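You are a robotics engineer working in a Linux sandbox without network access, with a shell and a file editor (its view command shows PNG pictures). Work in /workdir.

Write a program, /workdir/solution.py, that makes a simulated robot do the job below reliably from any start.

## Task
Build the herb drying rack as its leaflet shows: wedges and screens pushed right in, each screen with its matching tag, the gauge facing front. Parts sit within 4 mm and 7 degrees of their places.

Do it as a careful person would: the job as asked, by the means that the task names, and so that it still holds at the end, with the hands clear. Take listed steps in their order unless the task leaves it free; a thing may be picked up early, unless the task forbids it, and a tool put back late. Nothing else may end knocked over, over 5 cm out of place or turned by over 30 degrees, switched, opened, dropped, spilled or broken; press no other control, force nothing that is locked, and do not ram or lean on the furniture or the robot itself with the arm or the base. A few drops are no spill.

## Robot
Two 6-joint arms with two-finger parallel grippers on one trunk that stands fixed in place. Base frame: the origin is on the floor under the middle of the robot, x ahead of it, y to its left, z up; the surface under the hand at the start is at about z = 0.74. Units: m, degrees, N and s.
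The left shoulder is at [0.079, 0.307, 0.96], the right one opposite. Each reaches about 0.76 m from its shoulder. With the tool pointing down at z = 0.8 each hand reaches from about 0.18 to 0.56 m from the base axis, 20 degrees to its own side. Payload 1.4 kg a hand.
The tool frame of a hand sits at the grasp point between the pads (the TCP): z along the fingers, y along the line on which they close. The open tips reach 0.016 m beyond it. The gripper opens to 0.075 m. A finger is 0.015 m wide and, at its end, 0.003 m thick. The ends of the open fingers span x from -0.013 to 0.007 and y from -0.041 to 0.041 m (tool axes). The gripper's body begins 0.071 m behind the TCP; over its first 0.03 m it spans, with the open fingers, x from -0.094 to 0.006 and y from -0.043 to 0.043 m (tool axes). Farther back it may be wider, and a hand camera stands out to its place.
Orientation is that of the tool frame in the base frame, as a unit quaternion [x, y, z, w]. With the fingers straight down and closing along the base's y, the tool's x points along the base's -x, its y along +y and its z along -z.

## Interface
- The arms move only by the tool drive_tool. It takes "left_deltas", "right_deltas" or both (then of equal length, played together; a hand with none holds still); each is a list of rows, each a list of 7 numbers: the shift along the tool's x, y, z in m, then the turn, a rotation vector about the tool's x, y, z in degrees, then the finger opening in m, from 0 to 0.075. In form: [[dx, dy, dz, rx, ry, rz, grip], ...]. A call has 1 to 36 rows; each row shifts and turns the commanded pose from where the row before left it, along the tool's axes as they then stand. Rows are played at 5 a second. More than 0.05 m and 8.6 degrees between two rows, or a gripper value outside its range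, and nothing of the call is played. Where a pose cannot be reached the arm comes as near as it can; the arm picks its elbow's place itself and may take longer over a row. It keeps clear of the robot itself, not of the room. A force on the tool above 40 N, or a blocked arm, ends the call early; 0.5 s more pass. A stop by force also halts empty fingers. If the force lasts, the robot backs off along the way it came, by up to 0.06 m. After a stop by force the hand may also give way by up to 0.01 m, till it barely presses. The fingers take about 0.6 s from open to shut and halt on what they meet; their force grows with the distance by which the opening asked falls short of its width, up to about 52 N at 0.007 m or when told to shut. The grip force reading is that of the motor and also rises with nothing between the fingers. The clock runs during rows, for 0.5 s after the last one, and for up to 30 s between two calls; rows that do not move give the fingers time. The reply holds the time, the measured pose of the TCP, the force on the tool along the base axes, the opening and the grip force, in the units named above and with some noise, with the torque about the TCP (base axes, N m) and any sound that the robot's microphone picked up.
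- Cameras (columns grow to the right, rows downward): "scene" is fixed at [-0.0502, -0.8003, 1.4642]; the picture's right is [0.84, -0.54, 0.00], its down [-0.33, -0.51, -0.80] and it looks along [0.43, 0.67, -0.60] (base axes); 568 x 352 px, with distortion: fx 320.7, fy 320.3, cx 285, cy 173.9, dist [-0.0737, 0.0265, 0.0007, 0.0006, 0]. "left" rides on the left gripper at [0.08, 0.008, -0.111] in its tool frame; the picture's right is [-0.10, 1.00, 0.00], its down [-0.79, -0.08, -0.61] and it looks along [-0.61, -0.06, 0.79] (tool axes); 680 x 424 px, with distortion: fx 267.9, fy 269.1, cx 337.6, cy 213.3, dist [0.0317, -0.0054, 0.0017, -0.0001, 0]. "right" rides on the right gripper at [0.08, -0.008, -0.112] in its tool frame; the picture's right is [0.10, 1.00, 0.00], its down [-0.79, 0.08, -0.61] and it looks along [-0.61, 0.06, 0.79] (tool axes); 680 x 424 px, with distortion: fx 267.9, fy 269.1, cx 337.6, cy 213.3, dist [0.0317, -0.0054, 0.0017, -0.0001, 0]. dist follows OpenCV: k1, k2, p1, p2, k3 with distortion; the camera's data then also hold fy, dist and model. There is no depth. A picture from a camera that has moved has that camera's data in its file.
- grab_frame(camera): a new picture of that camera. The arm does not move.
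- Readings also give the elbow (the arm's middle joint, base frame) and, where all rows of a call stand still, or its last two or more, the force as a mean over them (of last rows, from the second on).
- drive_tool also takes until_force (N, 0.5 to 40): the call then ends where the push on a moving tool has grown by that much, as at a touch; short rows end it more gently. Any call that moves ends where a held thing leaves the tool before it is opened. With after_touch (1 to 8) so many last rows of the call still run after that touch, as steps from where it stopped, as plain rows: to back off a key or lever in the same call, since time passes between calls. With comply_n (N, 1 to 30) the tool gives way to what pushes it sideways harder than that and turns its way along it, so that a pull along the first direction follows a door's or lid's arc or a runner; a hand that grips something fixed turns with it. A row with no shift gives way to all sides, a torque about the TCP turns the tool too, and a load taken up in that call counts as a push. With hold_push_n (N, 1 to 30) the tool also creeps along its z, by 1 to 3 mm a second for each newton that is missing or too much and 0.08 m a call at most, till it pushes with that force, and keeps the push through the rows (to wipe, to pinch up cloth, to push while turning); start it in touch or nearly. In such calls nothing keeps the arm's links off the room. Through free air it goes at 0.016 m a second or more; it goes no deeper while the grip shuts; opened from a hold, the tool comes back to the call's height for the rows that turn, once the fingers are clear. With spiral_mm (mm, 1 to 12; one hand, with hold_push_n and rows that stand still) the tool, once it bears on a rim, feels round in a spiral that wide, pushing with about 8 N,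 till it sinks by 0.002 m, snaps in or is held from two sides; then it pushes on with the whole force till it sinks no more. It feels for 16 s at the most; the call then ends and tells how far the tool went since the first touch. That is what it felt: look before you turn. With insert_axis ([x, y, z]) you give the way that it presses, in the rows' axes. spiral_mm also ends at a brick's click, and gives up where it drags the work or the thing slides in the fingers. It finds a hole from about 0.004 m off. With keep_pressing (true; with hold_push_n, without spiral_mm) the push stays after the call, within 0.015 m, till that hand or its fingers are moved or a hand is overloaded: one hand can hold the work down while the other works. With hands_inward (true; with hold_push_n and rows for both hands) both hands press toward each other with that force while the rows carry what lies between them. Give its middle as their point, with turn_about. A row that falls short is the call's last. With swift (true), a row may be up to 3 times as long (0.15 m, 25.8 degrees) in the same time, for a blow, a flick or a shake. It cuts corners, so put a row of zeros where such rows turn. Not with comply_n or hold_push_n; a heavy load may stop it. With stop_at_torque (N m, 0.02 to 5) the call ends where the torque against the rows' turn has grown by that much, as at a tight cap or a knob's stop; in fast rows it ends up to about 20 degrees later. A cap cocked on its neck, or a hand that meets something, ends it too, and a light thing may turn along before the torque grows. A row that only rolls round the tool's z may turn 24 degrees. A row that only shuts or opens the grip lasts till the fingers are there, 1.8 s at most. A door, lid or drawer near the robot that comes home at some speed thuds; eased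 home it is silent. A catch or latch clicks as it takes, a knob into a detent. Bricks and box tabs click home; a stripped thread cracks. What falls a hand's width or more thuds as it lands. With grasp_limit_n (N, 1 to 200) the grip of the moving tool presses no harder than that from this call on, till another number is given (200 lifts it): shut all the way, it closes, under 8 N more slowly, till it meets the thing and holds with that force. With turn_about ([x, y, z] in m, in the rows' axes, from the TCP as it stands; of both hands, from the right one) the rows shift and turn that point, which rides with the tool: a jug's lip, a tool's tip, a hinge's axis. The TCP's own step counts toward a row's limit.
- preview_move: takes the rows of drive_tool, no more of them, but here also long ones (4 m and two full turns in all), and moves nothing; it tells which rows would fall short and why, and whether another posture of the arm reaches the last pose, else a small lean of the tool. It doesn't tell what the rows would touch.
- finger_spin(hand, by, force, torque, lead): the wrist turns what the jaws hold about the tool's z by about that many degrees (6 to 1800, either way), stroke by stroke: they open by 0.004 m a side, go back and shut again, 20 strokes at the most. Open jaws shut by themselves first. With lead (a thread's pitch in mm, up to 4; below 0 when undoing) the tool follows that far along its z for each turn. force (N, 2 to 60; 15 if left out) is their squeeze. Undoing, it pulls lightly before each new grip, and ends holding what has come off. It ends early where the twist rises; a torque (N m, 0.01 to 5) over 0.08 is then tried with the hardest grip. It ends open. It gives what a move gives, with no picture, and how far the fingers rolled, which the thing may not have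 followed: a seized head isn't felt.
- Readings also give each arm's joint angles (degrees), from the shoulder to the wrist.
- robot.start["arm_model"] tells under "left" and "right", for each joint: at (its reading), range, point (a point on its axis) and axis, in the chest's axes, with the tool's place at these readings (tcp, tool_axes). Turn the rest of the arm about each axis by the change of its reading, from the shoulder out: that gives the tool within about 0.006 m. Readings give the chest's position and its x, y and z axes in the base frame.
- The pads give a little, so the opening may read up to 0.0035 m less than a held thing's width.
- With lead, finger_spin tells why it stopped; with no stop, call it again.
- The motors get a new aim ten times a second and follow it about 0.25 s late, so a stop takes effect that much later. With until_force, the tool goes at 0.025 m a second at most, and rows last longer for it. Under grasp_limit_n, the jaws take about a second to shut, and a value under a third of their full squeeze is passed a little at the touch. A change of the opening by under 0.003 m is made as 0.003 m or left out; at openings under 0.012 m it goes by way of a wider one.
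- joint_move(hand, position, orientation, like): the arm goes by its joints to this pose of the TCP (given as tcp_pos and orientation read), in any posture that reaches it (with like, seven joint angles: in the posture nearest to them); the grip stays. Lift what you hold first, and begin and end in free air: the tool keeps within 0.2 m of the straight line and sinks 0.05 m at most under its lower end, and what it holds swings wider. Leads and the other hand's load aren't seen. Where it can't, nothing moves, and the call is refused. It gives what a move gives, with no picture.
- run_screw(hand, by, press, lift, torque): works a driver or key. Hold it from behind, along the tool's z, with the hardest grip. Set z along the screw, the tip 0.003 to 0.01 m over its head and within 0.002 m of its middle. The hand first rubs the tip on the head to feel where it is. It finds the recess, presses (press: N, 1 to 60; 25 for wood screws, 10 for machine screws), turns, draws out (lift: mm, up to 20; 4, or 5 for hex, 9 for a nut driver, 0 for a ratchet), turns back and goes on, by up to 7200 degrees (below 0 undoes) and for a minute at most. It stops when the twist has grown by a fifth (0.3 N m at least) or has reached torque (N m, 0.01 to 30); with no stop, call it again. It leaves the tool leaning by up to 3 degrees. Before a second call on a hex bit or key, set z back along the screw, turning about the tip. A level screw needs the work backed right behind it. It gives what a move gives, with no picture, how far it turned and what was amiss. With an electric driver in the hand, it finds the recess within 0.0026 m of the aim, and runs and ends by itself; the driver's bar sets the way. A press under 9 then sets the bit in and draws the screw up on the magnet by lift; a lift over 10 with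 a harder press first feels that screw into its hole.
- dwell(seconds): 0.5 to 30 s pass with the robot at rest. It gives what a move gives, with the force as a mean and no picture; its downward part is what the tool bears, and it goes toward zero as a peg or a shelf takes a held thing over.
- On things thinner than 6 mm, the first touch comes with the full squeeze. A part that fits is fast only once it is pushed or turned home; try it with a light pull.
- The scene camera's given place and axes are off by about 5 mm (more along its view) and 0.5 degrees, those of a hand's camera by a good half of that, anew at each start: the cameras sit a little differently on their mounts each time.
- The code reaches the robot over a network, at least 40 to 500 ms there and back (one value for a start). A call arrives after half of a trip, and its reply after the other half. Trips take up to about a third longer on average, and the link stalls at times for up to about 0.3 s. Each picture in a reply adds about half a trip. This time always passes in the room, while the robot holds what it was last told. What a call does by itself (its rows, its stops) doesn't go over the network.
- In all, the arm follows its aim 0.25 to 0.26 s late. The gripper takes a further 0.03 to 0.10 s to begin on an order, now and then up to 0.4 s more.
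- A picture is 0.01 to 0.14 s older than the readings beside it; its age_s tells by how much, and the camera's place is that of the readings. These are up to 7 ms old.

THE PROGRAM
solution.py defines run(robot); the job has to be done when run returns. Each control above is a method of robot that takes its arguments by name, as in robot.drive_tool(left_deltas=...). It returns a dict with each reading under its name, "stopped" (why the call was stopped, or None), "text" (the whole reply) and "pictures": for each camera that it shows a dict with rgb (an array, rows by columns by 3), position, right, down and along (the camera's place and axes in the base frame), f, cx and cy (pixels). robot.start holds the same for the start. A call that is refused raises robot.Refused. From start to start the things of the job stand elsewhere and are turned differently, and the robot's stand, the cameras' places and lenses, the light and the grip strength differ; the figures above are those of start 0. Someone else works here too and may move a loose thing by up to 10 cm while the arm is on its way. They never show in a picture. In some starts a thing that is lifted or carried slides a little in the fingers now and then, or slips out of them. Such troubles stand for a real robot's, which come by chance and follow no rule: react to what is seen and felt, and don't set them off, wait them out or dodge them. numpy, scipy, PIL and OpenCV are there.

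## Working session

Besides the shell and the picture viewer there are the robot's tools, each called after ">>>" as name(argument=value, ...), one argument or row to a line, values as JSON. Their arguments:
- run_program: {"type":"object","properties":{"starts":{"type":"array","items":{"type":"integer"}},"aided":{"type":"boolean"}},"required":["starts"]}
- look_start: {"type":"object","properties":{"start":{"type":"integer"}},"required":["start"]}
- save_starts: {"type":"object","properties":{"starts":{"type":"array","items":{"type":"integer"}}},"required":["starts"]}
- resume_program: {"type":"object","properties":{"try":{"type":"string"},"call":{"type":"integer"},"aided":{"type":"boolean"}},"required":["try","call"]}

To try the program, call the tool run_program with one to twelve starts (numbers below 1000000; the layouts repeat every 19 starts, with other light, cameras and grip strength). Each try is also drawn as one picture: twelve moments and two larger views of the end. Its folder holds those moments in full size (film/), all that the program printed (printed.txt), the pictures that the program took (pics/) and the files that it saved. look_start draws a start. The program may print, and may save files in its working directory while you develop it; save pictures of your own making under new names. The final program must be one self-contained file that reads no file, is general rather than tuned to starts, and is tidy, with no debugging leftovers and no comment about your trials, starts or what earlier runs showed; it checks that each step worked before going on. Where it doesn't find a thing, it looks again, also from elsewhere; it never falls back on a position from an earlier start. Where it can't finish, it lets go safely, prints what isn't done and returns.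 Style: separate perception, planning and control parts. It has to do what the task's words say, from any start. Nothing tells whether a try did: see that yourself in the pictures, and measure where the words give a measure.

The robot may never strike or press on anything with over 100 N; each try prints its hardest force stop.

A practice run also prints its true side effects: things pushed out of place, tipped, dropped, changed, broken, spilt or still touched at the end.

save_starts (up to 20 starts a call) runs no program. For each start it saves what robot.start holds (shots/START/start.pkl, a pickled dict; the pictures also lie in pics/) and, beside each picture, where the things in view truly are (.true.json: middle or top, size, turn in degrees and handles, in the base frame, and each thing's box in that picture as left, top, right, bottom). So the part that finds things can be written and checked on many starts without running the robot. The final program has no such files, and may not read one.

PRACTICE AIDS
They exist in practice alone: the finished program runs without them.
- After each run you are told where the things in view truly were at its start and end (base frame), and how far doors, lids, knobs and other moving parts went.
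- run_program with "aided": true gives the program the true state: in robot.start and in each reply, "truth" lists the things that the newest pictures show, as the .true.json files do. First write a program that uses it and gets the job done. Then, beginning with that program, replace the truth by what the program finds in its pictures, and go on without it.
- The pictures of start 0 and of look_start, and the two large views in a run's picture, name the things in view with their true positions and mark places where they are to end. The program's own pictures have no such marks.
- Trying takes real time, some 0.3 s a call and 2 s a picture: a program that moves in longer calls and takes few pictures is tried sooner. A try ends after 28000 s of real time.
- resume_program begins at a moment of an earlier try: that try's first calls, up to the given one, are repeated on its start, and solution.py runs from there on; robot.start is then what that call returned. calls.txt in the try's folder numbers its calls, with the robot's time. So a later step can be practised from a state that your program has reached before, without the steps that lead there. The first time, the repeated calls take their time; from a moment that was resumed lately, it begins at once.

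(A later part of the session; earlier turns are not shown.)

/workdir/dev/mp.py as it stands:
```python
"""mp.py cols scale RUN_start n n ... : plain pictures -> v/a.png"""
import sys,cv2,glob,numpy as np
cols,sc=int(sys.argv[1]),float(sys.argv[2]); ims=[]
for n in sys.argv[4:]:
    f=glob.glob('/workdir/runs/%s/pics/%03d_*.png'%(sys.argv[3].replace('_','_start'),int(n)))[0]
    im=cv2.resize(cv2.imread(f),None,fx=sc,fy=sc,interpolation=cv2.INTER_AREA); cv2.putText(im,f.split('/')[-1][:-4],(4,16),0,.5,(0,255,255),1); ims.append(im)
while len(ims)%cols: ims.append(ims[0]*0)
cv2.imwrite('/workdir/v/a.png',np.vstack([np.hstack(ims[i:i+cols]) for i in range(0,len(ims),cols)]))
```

```bash
cd /workdir; sed -n 150,330p runs/055_start300/calls.txt | cut -c1-110 | awk '{printf "%s | ", $0} NR%3==0 {print ""}' | cut -c1-260 | head -70
```

```text
150 338.7 s drive_tool | 151 338.9 s grab_frame | 152 346.4 s drive_tool | 
153 354.5 s drive_tool | 154 354.6 s grab_frame | 155 356.1 s drive_tool | 
156 357.8 s drive_tool | 157 358.7 s drive_tool | 158 359.6 s drive_tool | 
159 361.5 s drive_tool | 160 363.6 s drive_tool | 161 363.8 s grab_frame | 
162 373.6 s drive_tool | 163 381.7 s drive_tool | 164 389.0 s drive_tool | 
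165 389.2 s grab_frame | 166 394.1 s drive_tool | 167 394.3 s grab_frame | 
168 395.9 s drive_tool | 169 396.8 s drive_tool | 170 397.7 s drive_tool | 
171 398.8 s drive_tool | 172 399.6 s drive_tool | 173 400.6 s drive_tool | 
174 401.5 s drive_tool | 175 402.4 s drive_tool | 176 405.5 s drive_tool | 
177 405.6 s grab_frame | 178 407.5 s drive_tool | 179 409.1 s drive_tool | 
180 411.2 s drive_tool | 181 411.4 s grab_frame | 182 415.9 s drive_tool | 
183 416.1 s grab_frame | 184 423.8 s drive_tool | 185 424.8 s joint_move | 
186 430.7 s drive_tool | 187 432.2 s drive_tool | 188 432.4 s grab_frame | 
189 434.0 s drive_tool | 190 435.7 s drive_tool | 191 436.6 s drive_tool | 
192 443.1 s drive_tool | 193 444.0 s drive_tool | 194 445.7 s drive_tool | 
195 446.6 s drive_tool | 196 448.3 s drive_tool | 197 449.1 s drive_tool | 
198 450.9 s drive_tool | 199 452.4 s drive_tool | 200 454.7 s drive_tool | 
201 456.1 s drive_tool | 202 457.8 s drive_tool | 203 458.7 s drive_tool | 
204 460.4 s drive_tool | 205 461.3 s drive_tool | 206 463.0 s drive_tool | 
207 463.8 s drive_tool | 208 465.5 s drive_tool | 209 466.4 s drive_tool | 
210 468.1 s drive_tool | 211 469.0 s drive_tool | 212 469.9 s drive_tool | 
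213 470.7 s drive_tool | 214 471.8 s drive_tool | 215 472.6 s drive_tool | 
216 473.9 s drive_tool | 217 475.4 s drive_tool | 218 477.7 s drive_tool | 
219 479.1 s joint_move | 220 482.8 s drive_tool | 221 483.0 s grab_frame | 
222 489.3 s drive_tool | 223 497.3 s drive_tool | 224 500.2 s drive_tool | 
225 500.4 s grab_frame | 226 502.8 s drive_tool | 227 504.1 s drive_tool | 
228 506.2 s drive_tool | 229 508.3 s drive_tool | 230 510.4 s drive_tool | 
231 512.1 s dwell | 232 513.4 s drive_tool | 233 514.9 s drive_tool | 
234 516.9 s drive_tool | 235 517.9 s joint_move | 236 524.1 s drive_tool | 
237 528.0 s drive_tool | 238 528.2 s grab_frame | 239 534.5 s drive_tool | 
240 534.7 s grab_frame | 241 541.8 s drive_tool | 242 542.0 s grab_frame | 
243 545.7 s drive_tool | 244 545.9 s grab_frame | 245 550.9 s drive_tool | 
246 554.6 s drive_tool | 247 554.8 s grab_frame | 248 557.0 s drive_tool | 
249 557.9 s drive_tool | 250 559.2 s drive_tool | 251 562.3 s drive_tool | 
252 565.4 s drive_tool | 253 567.5 s drive_tool | 254 569.2 s dwell | 
255 570.5 s drive_tool | 256 572.0 s drive_tool | 257 574.1 s drive_tool | 
258 575.1 s joint_move | 259 581.6 s drive_tool | 260 584.9 s drive_tool | 
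261 585.0 s grab_frame | 262 590.6 s drive_tool | 263 590.8 s grab_frame | 
264 599.6 s drive_tool | 265 600.7 s drive_tool | 266 600.8 s grab_frame | 
267 605.2 s drive_tool | 268 605.4 s grab_frame | 269 614.8 s drive_tool | 
270 615.0 s grab_frame | 271 618.7 s drive_tool | 272 618.9 s grab_frame | 
273 622.9 s drive_tool | 274 623.1 s grab_frame | 275 628.0 s drive_tool | 
276 628.2 s grab_frame | 277 633.0 s drive_tool | 278 633.2 s grab_frame | 
279 637.2 s drive_tool | 280 637.3 s grab_frame | 281 643.1 s drive_tool | 
282 643.2 s grab_frame | 283 648.9 s drive_tool | 284 649.1 s grab_frame | 
285 653.9 s drive_tool | 286 654.0 s grab_frame | 287 658.4 s drive_tool | 
288 658.6 s grab_frame | 289 663.1 s drive_tool | 290 663.3 s grab_frame | 
291 667.8 s drive_tool | 292 667.9 s grab_frame | 293 671.5 s drive_tool | 
294 671.6 s grab_frame | 295 678.6 s drive_tool | 296 678.8 s grab_frame | 
297 684.6 s drive_tool | 298 684.8 s grab_frame | 299 688.3 s drive_tool | 
300 688.5 s grab_frame | 301 692.5 s drive_tool | 302 692.7 s grab_frame | 
303 697.6 s drive_tool | 304 697.8 s grab_frame | 305 707.6 s drive_tool | 
306 707.8 s grab_frame | 307 712.4 s drive_tool | 308 712.6 s grab_frame | 
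309 717.0 s drive_tool | 310 717.2 s grab_frame | 311 724.1 s drive_tool | 
312 724.3 s grab_frame | 313 730.1 s drive_tool | 314 730.4 s grab_frame | 
315 734.6 s drive_tool | 316 734.8 s grab_frame | 317 740.2 s drive_tool | 
318 740.4 s grab_frame | 319 745.0 s drive_tool | 320 745.2 s grab_frame | 
321 752.0 s drive_tool | 322 752.2 s grab_frame | 323 756.9 s drive_tool | 
324 757.1 s grab_frame | 325 763.5 s drive_tool | 326 763.6 s grab_frame | 
327 769.7 s drive_tool | 328 769.9 s grab_frame | 329 772.3 s dwell | 
330 776.4 s drive_tool | 
```

```bash
cd /workdir; awk '$4=="grab_frame"{n++; if($1>230 && $1<275) print n, $1, $2}' runs/055_start300/calls.txt; ls runs/055_start300/pics | head -8; sed -n 1,50p src/46_find.py; sed -n 1,30p src/50_space.py
```

```text
53 238 528.2
54 240 534.7
55 242 542.0
56 244 545.9
57 247 554.8
58 261 585.0
59 263 590.8
60 266 600.8
61 268 605.4
62 270 615.0
63 272 618.9
64 274 623.1
000_left.json
000_left.png
000_right.json
000_right.png
000_scene.json
000_scene.png
003_left.json
003_left.png
# ==================================================================================================
# Perception: finding parts that lie about
# ==================================================================================================

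TABLE_LEVEL = -BOARD_THICKNESS * MM
WORK_AREA = np.array([[-260, -600], [260, 520]]) * MM
LYING_FLAT = spread((2, 2, 0.15), (0.2, 0.2, 3))
LYING_ASKEW = spread(2, 4)
IN_HOLDER = spread((0.8, 0.8, 0.4), (0.3, 0.3, 1))
PICTURES_PER_POSE = 4


class Ground:
    """The heights of all that a loose part could lie on, as far as it begins below a ceiling.  Outlines
    are drawn a little too narrow, or else generously."""
    CELL = 2 * MM

    def __init__(self, world, part, ceiling=0.0, generous=False):
        self.origin = WORK_AREA[0] - 0.15
        self.heights = np.full(((WORK_AREA[1] + 0.15 - self.origin) / self.CELL).astype(int), TABLE_LEVEL, np.float32)
        solids = [transform(body.pose, box_corners(box)) for body in world.bodies for box in body.shape.boxes
                  if body.known and body is not part and not body.held]
        for corners in sorted(solids, key=lambda corners: corners[:, 2].max()):
            if corners[:, 2].min() < max(ceiling, 30 * MM):
                outline = np.rint((corners[:, :2] - self.origin) / self.CELL).astype(np.int32)[:, ::-1]
                cv2.fillConvexPoly(self.heights, cv2.convexHull(outline), float(corners[:, 2].max()))
        self.heights = cv2.dilate(self.heights, np.ones((7, 7))) if generous else cv2.erode(self.heights, np.ones((3, 3)))

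    def under(self, points):
        cells = np.clip(np.rint((points[..., :2] - self.origin) / self.CELL).astype(int), 0, np.array(self.heights.shape) - 1)
        return self.heights[cells[..., 0], cells[..., 1]]

    def dropped(self, points, poses):
        """The poses, raised or lowered till one of some points on them touches."""
        points = applied(poses[:, :3], np.pad(points, ((0, 0), (0, 1)), constant_values=1))
        return shifted(poses, (self.under(points) - points[..., 2]).max(-1)[..., None] * Z)


def area_grid(spacing):
    return np.stack(np.meshgrid(*(np.arange(low, high, spacing) for low, high in WORK_AREA.T)), -1).reshape(-1, 2)


def near_board(world, places):
    return (np.abs(places) < world.board.shape.bounds[0, 3:5] + 40 * MM).all(1)


def colour_map(shape, pictures, places, ground):
    """How much some pictures show a shape's paints over places on the ground."""
    levels = [place_of(pose, shape.mass_centre)[2] for pose, _ in shape.rests]
    results, paints = [], np.unique(shape.sketch[1][0].labels)
# ==================================================================================================
# Planning: clearances and paths
# ==================================================================================================

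AMPLE = 40 * MM             # clearances are not told apart beyond this
TRAVEL_CLEARANCE = 15 * MM
TRAVEL_HEIGHT = 45 * MM
TRAVEL_ROOM = 2 * DEG
SELF_CLEARANCE = 15 * MM
STEEPEST_TRAY = 20 * DEG
BATCH = 100                 # postures that are worked on at once

# The surroundings, with a margin for how they vary: in the board's frame the table, the wall on the
# left and the other things on the right, then the leaning leaflet; in the robot's frame its stand.
TABLE = np.array([block((-260, 900), 3000, (-200, -BOARD_THICKNESS))[0], block(3000, (570, 900), 3000)[0],
                  block((-200, 300), (-900, -590), (-50, 22))[0]])
LEAFLET = shift_mm(200, -45, -BOARD_THICKNESS) @ turn(Y, 33 * DEG), np.array([block((0, 200), (-850, 300), (0, 340))[0]])
UNEXPLORED = np.array([block((-230, 260), 1100, (-50, 60))[0]])
STAND = np.array([block((-100, 159), 860, (775, 853))[0], block((-200, 40), 140, (0, 2000))[0]])
STAND_MARGIN = 26 * MM      # which the robot keeps by itself with all but its cameras

FINGER_SLACK = np.clip(-FINGER_POINTS[:, 2] * 0.03, 0, None)
MOVING_SPHERES = SPHERE_LINKS >= 2
ROOT_SPHERES = np.flatnonzero(SPHERE_LINKS <= 1)
HAND_SPHERES = np.flatnonzero(SPHERE_LINKS == 6)
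HAND_OUTLINE = np.vstack([box_corners(HAND_BODY), both_fingers(finger_corners(FINGER_SECTIONS), 10 * MM)])


def batches(rows):
    return np.array_split(rows, 1 + len(rows) // BATCH)
```

```bash
cd /workdir; python3 dev/mp.py 2 1.0 055_300 221 225 238 242 244 247 261 263
```

```text
Traceback (most recent call last):
  File "/workdir/dev/mp.py", line 5, in <module>
    f=glob.glob('/workdir/runs/%s/pics/%03d_*.png'%(sys.argv[3].replace('_','_start'),int(n)))[0]
      ~~~~~~~~~~~~~~~~~~~~~~~~~~~~~~~~~~~~~~~~~~~~~~~~~~~~~~~~~~~~~~~~~~~~~~~~~~~~~~~~~~~~~~~~^^^
IndexError: list index out of range
```

View /workdir/v/a.png

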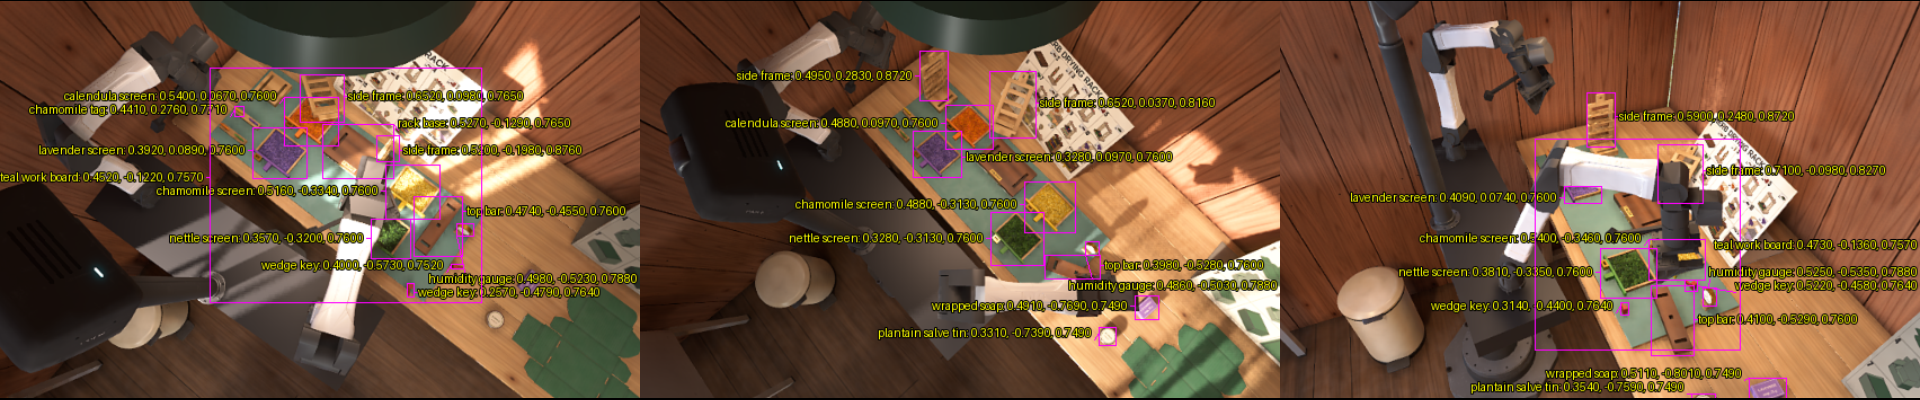

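```bash
cd /workdir; ls runs/055_start300/pics/*.png | xargs -n1 basename | sed -n 48,72p | tr '\n' ' '; cat runs/055_start300/pics/055_*.json | head -c 600
```

```text
200_right.png 202_left.png 213_left.png 217_right.png 219_left.png 225_right.png 260_right.png 265_right.png 279_right.png 281_right.png 283_right.png 285_right.png 289_right.png 304_right.png 306_right.png 309_right.png 311_right.png 313_right.png 316_right.png 318_right.png 320_right.png 322_right.png 324_right.png 326_left.png 328_right.png {"position": [0.1904, -0.4151, 0.9509], "right": [0.5285, 0.8488, 0.007], "down": [0.5537, -0.351, 0.7551], "along": [0.6435, -0.3952, -0.6555], "f": 267.9, "cx": 337.6, "cy": 213.3, "fy": 269.1, "dist": [0.0317, -0.0054, 0.0017, -0.0001, 0], "model": "radial", "age_s": 0.023}
```

```bash
cd /workdir; python3 dev/mp.py 2 1.0 055_300 260 265 279 283 285 289 304 306
```

```text
(no output)
```

View /workdir/v/a.png

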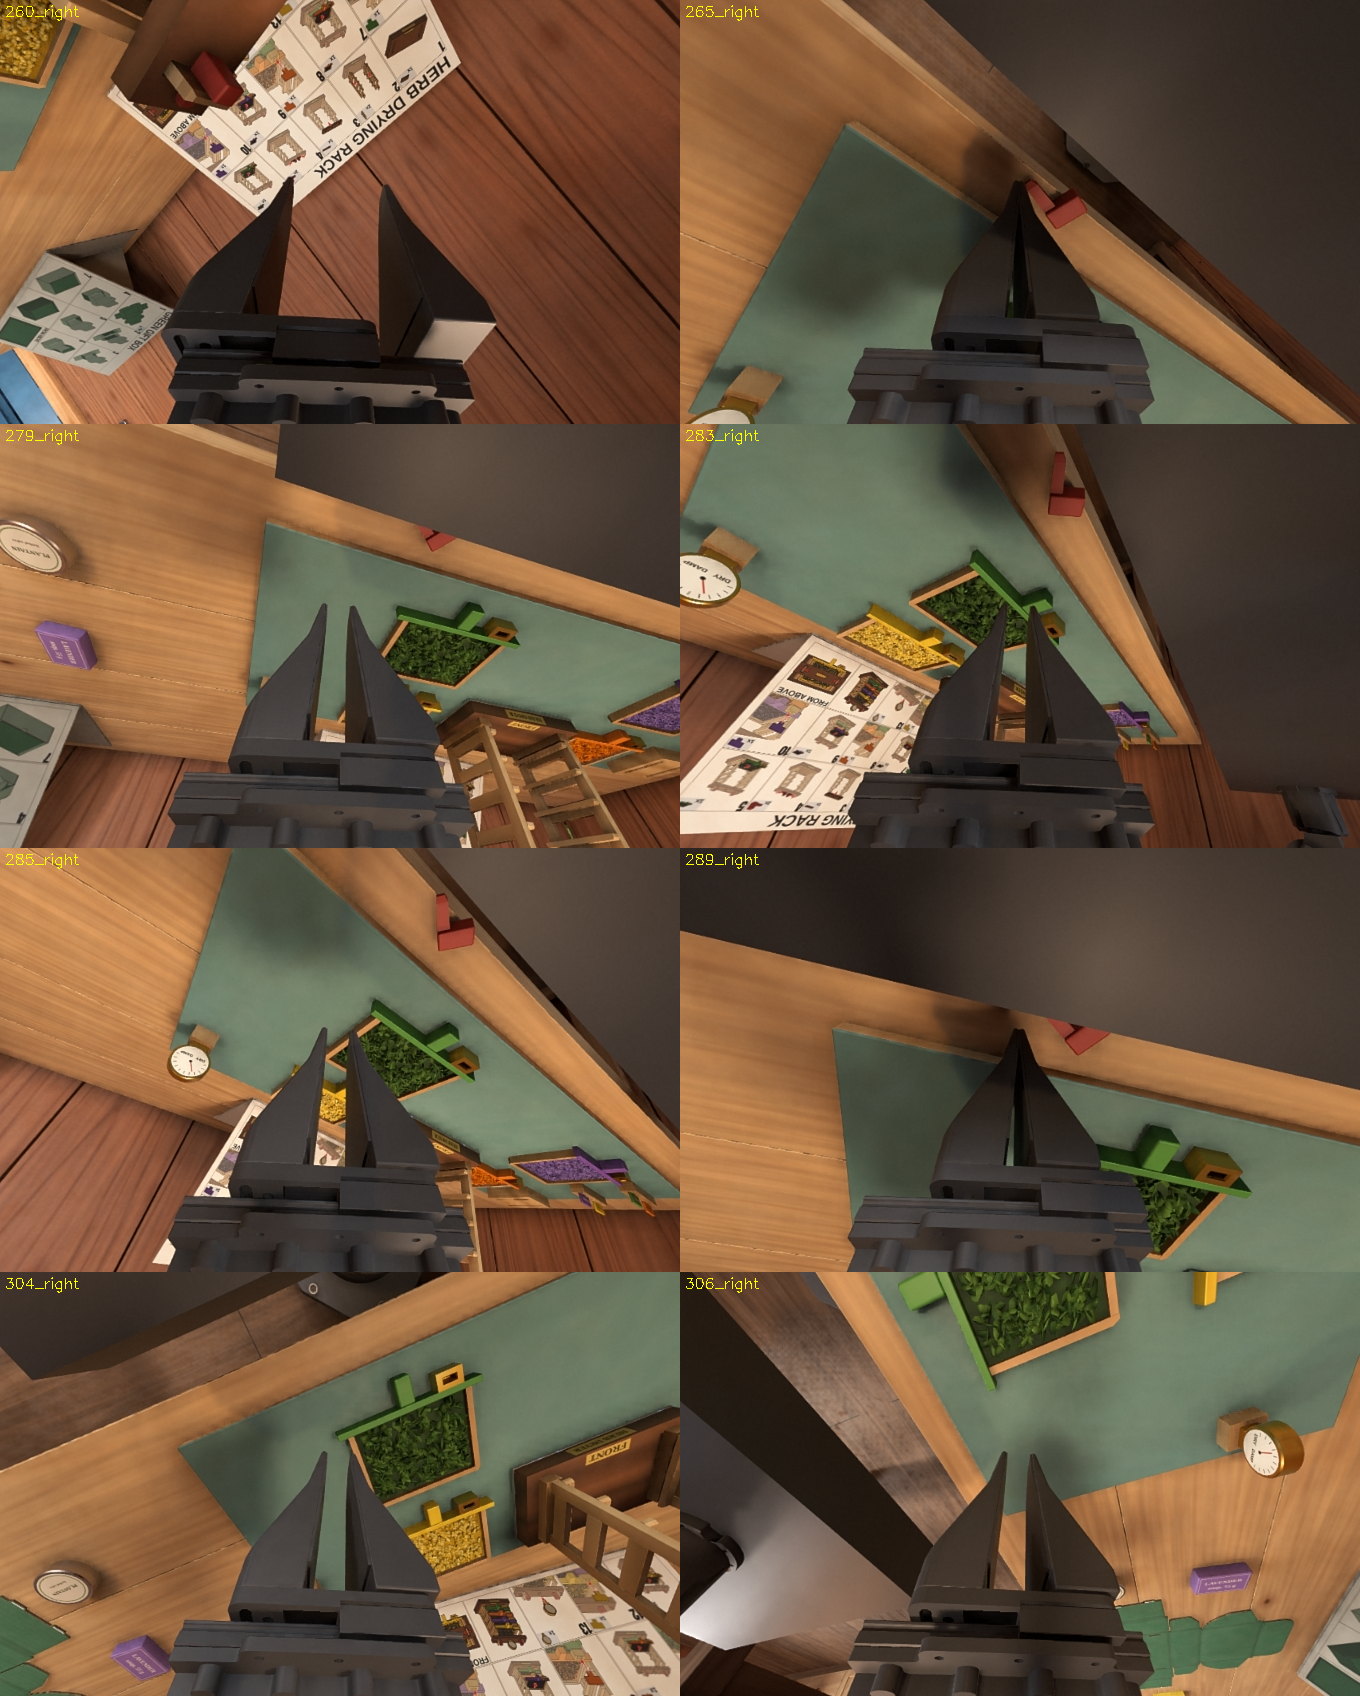

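```bash
cd /workdir; sed -n 1,395p src/52_grips.py
```

```text
# ==================================================================================================
# Planning: grips, and the way of a part to its seat
# ==================================================================================================

SPARE_OPENING = 10 * MM     # by how much the fingers are wider than a part when they pass it
APPROACH = 24 * MM          # the straight last stretch of a hand's way to a grip
LIFT = 26 * MM
HOVER = 7 * MM              # how far from the mouth of its seat a part is brought
PAD_POINTS = np.array([(x, 0, z) for z in range(-8, 16, 2) for x in range(6, min(z, 15) - 19, -2)]) * MM
LEAST_ROOM, GOOD_ROOM = 2.5 * DEG, 12 * DEG
LEAST_GAP, GOOD_GAP = 0.7 * MM, 6 * MM
FAILURE_COST, REGRIP_COST, HANDOVER_COST, CLOSENESS_COST, CLASH_COST = 0.5, 1.0, 1.6, 1.0, 100.0
MISTRUST = 0.04
HANDS_APART, FINGERS_APART = 20 * MM, 3.5 * MM
LETTING_GO_HEIGHTS = np.array([0, 3, 7, 12, 20, 30, 45]) * MM
SHOVE_LENGTHS = 30 * MM, 70 * MM
FIRM_HOLD, WEAK_HOLD = 12, 2        # pad points on a part
NO_POSTURES = np.zeros((0, 6))


@dataclass
class Grips:
    """One grip or many: the tool's pose in the part's axes, the width held, the length of the straight
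    approach, a cost, and the index of the arm."""
    tool: np.ndarray
    width: np.ndarray
    approach: np.ndarray
    cost: np.ndarray
    arm: np.ndarray

    def __len__(self):
        return len(self.cost)

    def __getitem__(self, chosen):
        return Grips(*(values[chosen] for values in vars(self).values()))

    @staticmethod
    def joined(groups):
        return Grips(*map(np.concatenate, zip(*(vars(group).values() for group in groups))))


def pad_cover(shape, tool, width):
    """How many pad points of the finger with fewer lie on a shape."""
    return min((box_distance(transform(tool, PAD_POINTS + side * (width / 2 - 1.5 * MM) * Y), shape.boxes).min(1) < 0).sum()
               for side in (1, -1))


def pinch_grips(shape, pinch):
    """The grips on a pair of faces in which the hand is clear of the rest of the shape."""
    width, spots, solids = pinch.width * MM, np.array(pinch.spots, float), Solids([(np.eye(4), shape.boxes)])
    facing = np.array([make_pose(rotation=aligning(Y, side * pinch.normal)) for side in (1, -1)])
    turned = facing[:, None] @ turn(Y, np.arange(0, 360, 5) * DEG)
    tools = (make_pose(spots[:, :3] * MM)[:, None, None, None] @ turned[:, :, None] @ make_pose(-PAD_SPOTS)).reshape(-1, 4, 4)
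    count = len(tools)
    grips = Grips(tools, np.full(count, width), np.full(count, APPROACH), np.repeat(spots[:, 3], count // len(spots)), np.zeros(count, int))

    def clear(opening, back, gap):
        points, radii = hand_spheres(opening)
        tools = grips.tool @ make_pose(np.multiply.outer(back, -Z))
        return np.concatenate([solids.clearance(transform(batch, points), radii, 2 * gap) > gap for batch in batches(tools)])

    for spare, back in ((4 * MM, 0), (SPARE_OPENING, 0), (SPARE_OPENING, APPROACH)):
        grips = grips[clear(width + spare, back, 1 * MM)]
    for _ in range(5):
        grips.approach += 15 * MM * ~clear(0.0, grips.approach, 7 * MM)
    covers = np.array([pad_cover(shape, tool, width) for tool in grips.tool])
    grips.cost += FIRM_HOLD / np.maximum(covers, 1) + grips.approach
    return grips[covers >= (WEAK_HOLD + 1 if pinch.by_tips else FIRM_HOLD)]


def present_grip(part):
    """A held part's grip as it has turned out, and how many pad points it has on the part."""
    grip = part.grip
    in_plane = pose_twist(invert(grip.tool @ PAD) @ invert(part.value) @ PAD) * (1, 0, 1, 0, 1, 0)
    cover = pad_cover(part.shape, grip.tool @ PAD @ twist_pose(in_plane) @ invert(PAD), grip.width)
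    return replace(grip, tool=invert(part.value), cost=FIRM_HOLD / max(cover, 1)), cover


@cache
def kind_grips(kind):
    """All grips on a kind of part, for each of the arms."""
    grips = Grips.joined([pinch_grips(kind.shape, pinch) for pinch in kind.pinches])
    return Grips.joined([grips, replace(grips, arm=grips.arm + 1)])


@dataclass(eq=False)
class Station:
    """A pose in which a part is taken or let go, the shift from there to free air, and the level of
    the ground.  At a seat, `short` is how far the part then still has to be pushed, and `attitude` how
    it is turned from the seat's axes; in the air, it goes from hand to hand."""
    pose: np.ndarray
    out: np.ndarray
    cost: float = 0.0
    floor: float = TABLE_LEVEL
    seat: Seat = None
    short: float = 0.0
    attitude: np.ndarray = None
    in_air: bool = False

    def approach(self, grips):
        return grips.approach + SELF_CLEARANCE * self.in_air

    def tool_poses(self, grips):
        """For each grip, the tool's poses from the approach with open fingers to free air with the part."""
        there, back = self.pose @ grips.tool, np.multiply.outer(self.approach(grips), -Z)
        return np.stack([there @ make_pose(back), there @ make_pose(back / 2), there,
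                         shifted(there, self.out / 3), shifted(there, self.out)], -3)


@dataclass
class Transfer:
    """One move of a part in one grip; `cost` counts the onward moves to its seat as well."""
    arm: Arm
    grip: Grips
    source: Station
    target: Station
    cost: float
    onward: object = None


def seat_pose(world, seat):
    """Where a seat is, going by the parts that hold it."""
    if not seat.holders:
        return world.base.pose @ seat.nominal
    poses = [holder.part.pose @ invert(holder.nominal) @ seat.nominal for holder in seat.holders]
    if len(poses) == 1:
        return poses[0]
    right, left = (place_of(pose, side * FRAME_OFFSET * MM * Y) for pose, side in zip(poses, (-1, 1)))
    rotation = blend(*poses, [0.5])[0, :3, :3]
    return make_pose((left + right) / 2, aligning(rotation[:, 1], unit(left - right)) @ rotation)


def sway_at(world, seat):
    """How far the leaning of the rack has shifted a seat."""
    return (seat_pose(world, seat) - world.base.pose @ seat.nominal)[:3, 3]


def stray(world, part):
    """How far a part is beside its place on the base."""
    return length((part.centre - place_of(world.base.pose @ part.seat.nominal, part.shape.centre))[:2])


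def misfit(world, part):
    """How far a part sticks out of its seat, and by what distance and angle it is off in all."""
    home, centre = seat_pose(world, part.seat), make_pose(part.shape.centre)
    return (place_of(home, part.shape.centre) - part.centre) @ home[:3, :3] @ part.kind.way, *gap_between(home @ centre, part.pose @ centre)


def assume_seated(world, part, seat, short, doubt):
    """Takes a part to be in a seat, and to stick out of it by about some distance."""
    part.seat, seat.part, holder, way = seat, part, world.holders_of(seat)[0], part.kind.way
    play = spread(0.6 + np.abs(way) * doubt / MM, 1 + doubt / MM if part.shape.small else 0.35)
    world.estimate.reset(part, holder, invert(holder.pose) @ seat_pose(world, seat) @ make_pose(-short * way), play)


def seat_stations(world, seat):
    kind, pose = seat.kind, seat_pose(world, seat)
    return [Station(pose @ make_pose(kind.offset(short)) @ turn(Y, lean) @ symmetry,
                    pose[:3, :3] @ (kind.offset(kind.depth + HOVER + kind.slack) - kind.offset(short)),
                    0.4 * (short > 0) + 0.4 * (lean != 0), seat=seat, short=short, attitude=turn(Y, lean) @ symmetry)
            for short in kind.shortfalls for lean in kind.leans for symmetry in kind.symmetries]


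def resting_stations(world, part, count=260):
    """Free places on the board, and ways to lie there, for a part that has to be gripped anew."""
    shape, rng, tries = part.shape, world.rng, 20 * count
    ways = [(pose, steady) for pose, steady in shape.rests if pose[2, 2] > 0.99 or not part.kind.level]
    picks = rng.integers(len(ways), size=tries)
    rests, steadiness = (np.array(column)[picks] for column in zip(*ways))
    places = rng.uniform(-1, 1, (tries, 3)) * (world.board.shape.bounds[0, 3:] - 20 * MM) * (1, 1, 0)
    poses = make_pose(places) @ turn(Z, rng.uniform(-np.pi, np.pi, tries)) @ rests
    outline = np.vstack([shape.faces.thinned(150).points, shape.probes + (19 if shape.small else 2) * MM * unit(shape.probes - shape.centre)])
    footing = shape.mass_centre + 0.6 * (shape.corners - shape.mass_centre) + 10 * MM * unit(shape.corners - shape.mass_centre)
    free = Ground(world, part, generous=True).under(transform(poses, outline)).max(1) < 1 * MM
    free &= Ground(world, part).under(transform(poses, footing)).min(1) > -1 * MM
    return [Station(pose, LIFT * Z, REGRIP_COST + (8 * DEG / steady) ** 2, 0.0)
            for pose, steady in zip(poses[free][:count], steadiness[free])]


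def handover_stations(world, part, solids, count=200):
    """Poses in free air, between the arms, for a part to change hands in."""
    rng, shape = world.rng, part.shape
    turns = turn(Z, rng.uniform(-np.pi, np.pi, 3 * count))
    if not (part.kind.level and part.pose[2, 2] > 0.7):
        turns = turns @ turn(X, np.arccos(rng.uniform(-1, 1, 3 * count))) @ turns[::-1]
    places = rng.uniform((0.3, -0.12, 0.88), (0.5, 0.12, 1.1), (3 * count, 3))
    poses = world.robot.pose @ make_pose(places) @ turns @ make_pose(-shape.centre)
    free = solids.clearance(transform(poses, shape.probes), np.zeros(len(shape.probes))) > 0.9 * AMPLE
    return [Station(pose, 0 * Z, HANDOVER_COST, in_air=True) for pose in poses[free][:count]]


def shortfall_cost(value, least, good):
    return np.where(value > least, 0.6 * np.clip((good - value) / (good - least), 0, 1) ** 2, np.inf)


def reach_costs(world, station, grips):
    """How awkward each grip is at a station, going by the joints, the ground and the robot's stand alone."""
    costs = np.full(len(grips), np.inf)
    heights = station.pose[2] @ grips.tool
    lowest = (heights[:, :3] @ HAND_OUTLINE.T).min(1) + heights[:, 3] - np.abs(heights[:, 1]) * grips.width / 2
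    cameras = transform(invert(world.robot.pose) @ station.pose, place_of(grips.tool, CAMERA_SPHERE[:3]))
    free = (lowest > station.floor + LEAST_GAP) & (box_distance(cameras, STAND).min(1) > CAMERA_SPHERE[3])
    for index, arm in enumerate(world.arms):
        chosen = (grips.arm == index) & free
        joints, _ = arm.rough_joints_for(station.tool_poses(grips[chosen])[:, ::2])
        costs[chosen] = shortfall_cost(joint_room(joints).min(1), LEAST_ROOM, GOOD_ROOM)
    return costs


def gap_costs(spaces, station, grips):
    """How tight each grip is at a station; `spaces` has each arm's room without the part."""
    costs = np.zeros(len(grips))
    for index, width in set(zip(grips.arm, grips.width)):
        chosen, space = (grips.arm == index) & (grips.width == width), spaces[index]
        joints = space.arm.joints_for(station.tool_poses(grips[chosen]))
        gaps = np.hstack([space.clearance(rows.reshape(-1, 6), opening, limit=GOOD_GAP).reshape(len(rows), -1)
                          for rows, opening in ((joints[:, :3], width + SPARE_OPENING), (joints[:, 3:], width))])
        costs[chosen] = shortfall_cost(gaps.min(1), LEAST_GAP, GOOD_GAP)
    return costs


def workable(world, part, station):
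    """Whether a held part can be brought to a station as it sits in the fingers."""
    arm, (grip, cover) = part.parent, present_grip(part)
    joints, space = arm.joints_for(station.tool_poses(grip)), Space(world, arm, {part: None}, NO_POSTURES)
    gap = min(space.clearance(joints[:3], grip.width + SPARE_OPENING / 2).min(), space.clearance(joints[3:], grip.width).min())
    return gap > -1 * MM and joint_room(joints).min() > 0 and (cover >= WEAK_HOLD or station.seat is None)


def hand_clashes(grips):
    """For each pair of grips, the cost of two hands having them at once, which is prohibitive where they can't."""
    def nearer(least, centres, radii):
        return np.reshape([sphere_gaps(centres[right], radii, own, radii) < least for own in centres[left]], (len(left), len(right)))

    left, right = (np.flatnonzero(grips.arm == index) for index in (0, 1))
    lumps = np.array([transform(tool, np.vstack([both_fingers(FINGER_LUMPS[:, :3], width + SPARE_OPENING / 2), HAND_LUMPS[2:, :3]]))
                      for tool, width in zip(grips.tool, grips.width)])
    costs = np.full((len(grips), len(grips)), CLASH_COST)
    costs[np.ix_(left, right)] = nearer(HANDS_APART, transform(grips.tool, HAND_LUMPS[:, :3]), HAND_LUMPS[:, 3]) * (
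        CLOSENESS_COST + CLASH_COST * nearer(FINGERS_APART, lumps, np.append(np.tile(FINGER_LUMPS[:, 3], 2), HAND_LUMPS[2:, 3])))
    return np.minimum(costs, costs.T)


class Chains:
    """The ways of moving a part from the first of some stations to one at a seat, with changes of grip
    at the others.  costs has a row for each station and a column for each grip; clearances are added to
    it only as far as they come to matter, and each check at a station makes its unchecked grips seem dearer."""

    def __init__(self, world, part, stations, grips):
        self.world, self.stations, self.grips = world, stations, grips
        self.spaces = [Space(world, arm, {part: None}, NO_POSTURES) for arm in world.arms]
        self.costs = np.array([reach_costs(world, station, grips) for station in stations])
        self.checked, self.mistrust, self.clashes = np.zeros(self.costs.shape, bool), defaultdict(float), None

    def check(self, station, columns):
        fresh = columns[np.isfinite(self.costs[station, columns]) & ~self.checked[station, columns]]
        self.costs[station, fresh] += gap_costs(self.spaces, self.stations[station], self.grips[fresh]) - self.mistrust[station]
        self.checked[station, fresh] = True
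        self.costs[station, ~self.checked[station]] += MISTRUST
        self.mistrust[station] += MISTRUST

    def widen(self, stations):
        """Adds stations for changing grip, and keeps only a varied choice of the grips."""
        rng = self.world.rng
        chosen = set(rng.choice(len(self.grips), 250))
        for station, costs in enumerate(self.costs):
            order, good = np.argsort(costs + self.grips.cost + rng.exponential(2, len(costs))), []
            for some in np.array_split(order[:2400], 8):
                if len(good) < 60:
                    self.check(station, some)
                    good.extend(some[np.isfinite(costs[some])])
            chosen.update(good[:120])
        chosen = sorted(chosen)
        self.grips, self.stations = self.grips[chosen], self.stations + stations
        self.costs = np.vstack([self.costs[:, chosen], *(reach_costs(self.world, station, self.grips) for station in stations)])
        self.checked, self.clashes = np.pad(self.checked[:, chosen], ((0, len(stations)), (0, 0))), hand_clashes(self.grips)

    def _changes(self, arrived):
        """From the costs of arriving at each station with each grip: for each grip, the least cost of
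        going on with it, and the station and the former grip for that."""
        columns = np.arange(len(self.grips))
        former, totals = np.zeros(arrived.shape, int), np.full(arrived.shape, np.inf)
        for row, station in enumerate(self.stations):
            givers = np.flatnonzero(arrived[row] < CLASH_COST)
            if row and station.seat is None and len(givers):
                options = arrived[row, givers, None] + (self.clashes[givers] if station.in_air else 0)
                former[row], totals[row] = givers[options.argmin(0)], options.min(0) + self.costs[row]
        rows = totals.argmin(0)
        return totals[rows, columns] + self.grips.cost, (rows, former[rows, columns])

    def _cheapest(self, most_moves):
        """The cheapest moves, each as the indices of its two stations and its grip, and their cost."""
        extra, ends = np.array([[s.cost] for s in self.stations]), np.array([[s.seat is not None] for s in self.stations])
        holding, layers, chain, cost = self.costs[0] + self.grips.cost, [], [], CLASH_COST
        while True:
            arrived = holding + self.costs + extra
            target, grip = np.unravel_index(np.where(ends, arrived, np.inf).argmin(), arrived.shape)
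            if ends[target] and arrived[target, grip] < cost:
                chain, cost = [], arrived[target, grip]
                for sources, former in reversed(layers):
                    chain.insert(0, (sources[grip], target, grip))
                    target, grip = sources[grip], former[grip]
                chain.insert(0, (0, target, grip))
            if len(layers) + 1 == most_moves:
                return chain, cost
            holding, layer = self._changes(arrived)
            layers.append(layer)

    def _arms_clash(self, station, pair):
        """Whether the arms come too near, but for their fingers while both hold the part."""
        def spheres(grip):
            arm = self.world.arms[grip.arm]
            return coarse_spheres(arm, arm.joints_for(station.tool_poses(grip)[:3:2]), grip.width + SPARE_OPENING)

        (centres, radii), (others, _) = (spheres(self.grips[column]) for column in pair)
        gaps = length(centres[:, None, :, None] - others[:, None]) - radii[0, :, None] - radii[0]
        gaps[1, 1, len(SPHERE_RADII):, len(SPHERE_RADII):] = np.inf
        return gaps.min() < HANDS_APART

    def _confirm(self, chain):
        """Checks what is still unchecked of a chain and of some like it; returns whether nothing was."""
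        confirmed = True
        for source, target, grip in chain:
            pair = [source, target]
            for station in pair if not self.checked[pair, grip].all() else ():
                totals = np.where(self.checked[pair].all(0), np.inf, self.costs[pair].sum(0) + self.grips.cost)
                self.check(station, np.union1d(np.argsort(totals)[:24], grip))
                confirmed = False
        for (_, station, giver), (_, _, taker) in zip(chain, chain[1:]):
            if self.stations[station].in_air and self._arms_clash(self.stations[station], (giver, taker)):
                self.clashes[giver, taker], confirmed = CLASH_COST, False
                self.costs[station] += 0.02
        return confirmed

    def best(self, most_moves, worst=CLASH_COST):
        """The first transfer of the best chain, or None if there is none below some cost."""
        for _ in range(150):
            chain, cost = self._cheapest(most_moves)
            if cost >= worst:
                break
            if self._confirm(chain):
                transfer = None
                for source, target, column in reversed(chain):
                    grip = self.grips[column]
                    transfer = Transfer(self.world.arms[grip.arm], grip, self.stations[source], self.stations[target], cost, transfer)
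                return transfer
        return None


def shunning(grips, failed):
    """The grips, with those made dearer that are like some that have failed."""
    likeness = sum((gap_between(grip.tool, grips.tool)[1] < 12 * DEG) & (grips.arm == grip.arm) for grip in failed)
    return replace(grips, cost=grips.cost + FAILURE_COST * likeness ** 2)


def plan_transfer(world, part, seat):
    """The next move of a part, held or not, on its best way to a seat, or None."""
    grips, start = kind_grips(part.kind), Station(part.pose, (LIFT + part.kind.slack) * Z)
    if part.held:
        grips = Grips.joined([replace(present_grip(part)[0], cost=np.float64(0))[None], grips])
    chains = Chains(world, part, [start, *seat_stations(world, seat)], shunning(grips, seat.failed_grips))
    if part.held:
        shunned, chains.grips.cost[0] = chains.grips.cost[0], 0.0
        chains.costs[0], chains.checked[:, 0] = np.inf, True
        chains.costs[:, 0] = [0.0] + [shunned if workable(world, part, station) else np.inf for station in chains.stations[1:]]
    direct = chains.best(1)
    if direct is not None and direct.cost < REGRIP_COST + 0.7:
        return direct
    chains.widen(resting_stations(world, part) + handover_stations(world, part, chains.spaces[0].solids))
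    return chains.best(3, direct.cost if direct else CLASH_COST) or direct


def plan_in_seat(world, part, kind, start, end, short=0.0):
    stations = [Station(start, 0 * Z), Station(end, (start - end)[:3, 3], seat=part.seat, short=short, attitude=np.eye(4))]
    return Chains(world, part, stations, shunning(kind_grips(kind), part.seat.failed_grips)).best(1)


def plan_push(world, part):
    """How a part that sits badly is set straight and, unless that takes a squeeze, pushed home; or None."""
    short = max(misfit(world, part)[0], 0.0) if part.kind.clamp else 0.0
    return plan_in_seat(world, part, part.kind, part.pose, seat_pose(world, part.seat) @ make_pose(-short * part.kind.way), short)


def plan_squeeze(world, part):
    """How a part is squeezed home, so that the rack ends upright; or None."""
    start = seat_pose(world, part.seat) @ make_pose(-misfit(world, part)[0] / 2 * part.kind.way)
    return plan_in_seat(world, part, part.kind.clamp, start, world.base.pose @ part.seat.nominal)


def plan_setting_aside(world, part):
    """A station at which a held part can be let go: a resting place, or else one as low as may be."""
    resting = sorted(resting_stations(world, part), key=lambda station: station.cost)
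    raised = (replace(station, pose=shifted(station.pose, height * Z)) for height in LETTING_GO_HEIGHTS for station in resting)
    return next((station for station in raised if workable(world, part, station)), None)
```

```bash
cd /workdir; sed -n 30,175p src/50_space.py; cat dev/rp.py; ls -d runs/*start{15,34,129,148,4,23,99,118} 2>/dev/null
```

```text
    return np.array_split(rows, 1 + len(rows) // BATCH)


def hand_spheres(opening):
    """Centres and radii, in the tool's axes, that cover a hand."""
    spheres = ARM_SPHERES[6]
    return (np.vstack([both_fingers(FINGER_POINTS, opening), spheres[:, :3]]),
            np.concatenate([FINGER_SLACK, FINGER_SLACK, spheres[:, 3]]))


def coarse_spheres(arm, joints, opening, load=None):
    """A few spheres that cover an arm, its fingers and what they hold, for each row of joints."""
    links = arm.links_at(joints)
    fingers = both_fingers(np.array([[0, 2, 6], [-8, 5, -14], [-5, 10, -40], [-35, 10, -40], [-70, 12, -58]]) * MM, opening)
    radii = np.tile(np.array([13, 20, 22, 24, 28]) * MM, 2)
    if load is not None:
        fingers = np.vstack([fingers, transform(load.value, load.shape.probes[::4])])
        radii = np.pad(radii, (0, len(fingers) - len(radii)), constant_values=3 * MM)
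    centres = np.concatenate([sphere_centres(links), transform(links[..., 6, :, :], fingers)], -2)
    return centres, np.broadcast_to(np.concatenate([SPHERE_RADII, radii]), centres.shape[:-1])


class Solids:
    """Boxes at their poses, and the clearance of groups of spheres from them."""

    def __init__(self, placed):
        self.items = []
        for pose, boxes in placed:
            corners = transform(pose, box_corners(boxes))
            self.items.append((invert(pose), boxes, corners.min(0), corners.max(0)))

    def clearance(self, centres, radii, limit=AMPLE):
        """centres is groups x spheres x 3; the result has one number, up to a limit, for each group."""
        if len(centres) > BATCH:
            return np.concatenate([self.clearance(batch, radii, limit) for batch in batches(centres)])
        result = np.full(len(centres), limit)
        lows, highs = centres - radii[:, None], centres + radii[:, None]
        group_lows, group_highs = lows.min(1), highs.max(1)
        for back, boxes, low, high in self.items:
            groups = np.flatnonzero(((group_lows < high + result[:, None]) & (group_highs > low - result[:, None])).all(1))
            reach = result[groups, None]
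            near = lows[groups, :, 2] < high[2] + reach
            for axis in (0, 1):
                near &= (lows[groups, :, axis] < high[axis] + reach) & (highs[groups, :, axis] > low[axis] - reach)
            rows, spheres = np.nonzero(near)
            distances = box_distance(transform(back, centres[groups[rows], spheres]), boxes).min(1) - radii[spheres]
            np.minimum.at(result, groups[rows], distances)
        return result


def sphere_gaps(centres, radii, others, other_radii):
    """The least gap between each group of spheres and other spheres, which may be fixed."""
    squares = ((centres ** 2).sum(-1)[..., None] + (others ** 2).sum(-1)[..., None, :]
               - 2 * centres @ np.swapaxes(others, -1, -2))
    return (np.sqrt(np.maximum(squares, 0)) - radii[..., None] - other_radii).min((-1, -2))


def hiding_places(world):
    """The poses and boxes of missing parts in the holders and seats at which they were lost."""
    for part in (part for part in world.parts if not part.known and part.lost_at is not None):
        seats = [world.base.pose @ seat.nominal for seat in world.seats if seat.kind is part.kind]
        for pose in [*HOLDER_POSES.get(part.name, ()), *seats]:
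            if length(place_of(pose, part.shape.centre) - part.lost_at) < AMPLE:
                yield pose, part.shape.boxes


class Space:
    """The room that an arm has.  `moved` maps bodies to other poses than their own, or to None to
    leave them out; `other_joints` are postures of the other arm to keep clear of, if not its own."""

    def __init__(self, world, arm, moved=None, other_joints=None):
        self.arm, self.load = arm, world.load_of(arm)
        other = world.other_arm(arm)
        other_load = None if other_joints is None else world.load_of(other)
        poses = {body: body.pose for body in world.bodies if body.known and body not in (self.load, other_load)}
        poses.update(moved or {})
        placed = [(pose, body.shape.boxes) for body, pose in poses.items() if pose is not None]
        placed += [(np.eye(4), UNEXPLORED)] * world.searching + list(hiding_places(world))
        self.solids, self.stand = Solids([(np.eye(4), TABLE), *placed, LEAFLET]), Solids([(world.robot.pose, STAND)])
        other_joints = other.joints[None] if other_joints is None else np.reshape(other_joints, (-1, 6))
        centres, radii = coarse_spheres(other, other_joints, other.opening, other_load)
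        self.others = centres.reshape(-1, 3), radii.ravel()

    def apart(self, joints):
        """The least clearance from the other arm in any of some postures."""
        return sphere_gaps(*coarse_spheres(self.arm, joints, FULL_OPENING, self.load), *self.others).min() - SELF_CLEARANCE

    def clearance(self, joints, opening, load=None, limit=AMPLE):
        """For each row of joints, the least gap of the arm, and of a load given as points in the
        tool's axes, to anything else."""
        if len(joints) > BATCH:
            return np.concatenate([self.clearance(batch, opening, load, limit) for batch in batches(joints)])
        links = self.arm.links_at(joints)
        points, radii = hand_spheres(opening)
        on_camera = np.flatnonzero(points[:, 0] > 50 * MM)
        if load is not None:
            points, radii = np.vstack([points, load]), np.pad(radii, (0, len(load)))
        arm_centres = sphere_centres(links)
        between = MOVING_SPHERES & (SPHERE_LINKS < 6)
        centres = np.concatenate([transform(links[:, 6], points), arm_centres[:, between]], 1)
        radii = np.concatenate([radii, SPHERE_RADII[between]])
        margins = STAND_MARGIN * ~np.isin(np.arange(len(radii)), on_camera)
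        gaps = [self.solids.clearance(centres, radii, limit), self.stand.clearance(centres, radii + margins, limit)]
        bulk = np.flatnonzero((radii > 5 * MM) | (np.arange(len(radii)) % 9 == 0))
        gaps.append(sphere_gaps(arm_centres[:, HAND_SPHERES], SPHERE_RADII[HAND_SPHERES],
                                arm_centres[:, ROOT_SPHERES], SPHERE_RADII[ROOT_SPHERES]))
        if len(self.others[0]):
            gaps.append(sphere_gaps(centres[:, bulk], radii[bulk], *self.others) - SELF_CLEARANCE)
            gaps.append(sphere_gaps(arm_centres, SPHERE_RADII, *self.others) - SELF_CLEARANCE)
        return np.min(gaps, 0)


def cheapest_route(weights, most_legs=5):
    """The nodes on the cheapest way from node 0 to node 1."""
    costs, sources = weights[0], []
    for _ in range(most_legs - 1):
        totals = costs[:, None] + weights
        sources.append(totals.argmin(0))
        costs = totals.min(0)
    route = [1]
    for previous in reversed(sources):
        route.insert(0, previous[route[0]])
    return [node for node, _ in itertools.groupby([0, *route])] if np.isfinite(costs[1]) else None


def free_route(nodes, blockage, most_checks):
    """A short way along straight legs from node 0 to node 1, or None.  blockage(i, j) gives a point
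    at which a leg is blocked, if any; legs that pass near such points are tried last."""
    lengths = length(nodes[:, None] - nodes)
    weights, checked = (lengths ** 1.15 + 0.02) * (1 - np.eye(len(nodes))), np.zeros(lengths.shape, bool)
    for _ in range(most_checks):
        route = cheapest_route(weights)
        leg = route and next((leg for leg in zip(route, route[1:]) if not checked[leg]), None)
        if leg is None:
            return route
        checked[leg], point = True, blockage(*leg)
        if point is not None:
            away = length(nodes - point)
            weights += ~checked * 0.1 * np.exp((lengths ** 2 - (away[:, None] + away) ** 2) / 0.1 ** 2)
            weights[leg] = np.inf
    return None


JOINT_LEVERS = np.array([0.5, 0.5, 0.45, 0.28, 0.2, 0.12])


"""replay a saved fuse: python3 rp.py RUN N [seeds]"""
import sys; exec(open('/workdir/dev/sol.py').read().split('def run(robot)')[0].split('# ---- dev hooks ----')[0]); exec(open('/workdir/dev/hooks.py').read())
def load(run,n):
    rig=_restore('/workdir/runs/%s/bad_%03d.pkl'%(run,n)); w=rig.world; arm=w.arms[SIDES.index(_D.ck['side'])]
    return w,arm,w.picture(arm,_D.ck['rgb'])
def saved_picture(w,run,call):
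    import glob,json; from PIL import Image
    f=sorted(glob.glob('/workdir/runs/%s/pics/*t.json'%run),key=lambda f:int(_os.path.basename(f).split('_')[0]))[call+1]; j=json.load(open(f)); i=int('right' in f); arm=w.arms[i]
    cam=make_pose(j['position'],Rotation.from_matrix(np.column_stack([j['right'],j['down'],j['along']])).as_matrix())
    if not hasattr(_D,'mounts'): _D.mounts=[a.camera.value for a in World(_D.start).arms]
    w.estimate.arm_moved(arm,solve_joints(invert(ARM_ROOTS[arm.side])@cam@invert(_D.mounts[i])))
    pic=w.picture(arm,np.array(Image.open(f[:-4]+'png').convert('RGB'))); _fuse(w,pic); return pic
if __name__=='__main__':
    _os.chdir('/workdir/v'); _D.save=False
    for seed in range(int(sys.argv[3]) if len(sys.argv)>3 else 1):
        w,arm,pic=load(sys.argv[1],int(sys.argv[2])); w.rng=np.random.default_rng(seed); p=w.load_of(arm)
        if seed==0: _overlay(w,pic,'prior')
        v=p and p.value; w.fuse(pic)
        if p: print(pose_twist(invert(PAD)@p.value@invert(v)@PAD)/(MM,MM,MM,DEG,DEG,DEG))
        if seed==0: _overlay(w,pic,'post')
    cv2.imwrite('a.png',np.hstack([cv2.imread('o_prior.jpg'),cv2.imread('o_post.jpg')]))
runs/008_start15
runs/008_start4
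runs/037_start15
runs/038_start4
runs/042_start23
runs/042_start34
runs/043_start34
runs/044_start34
runs/045_start99
runs/049_start118
runs/049_start129
runs/054_start148
```

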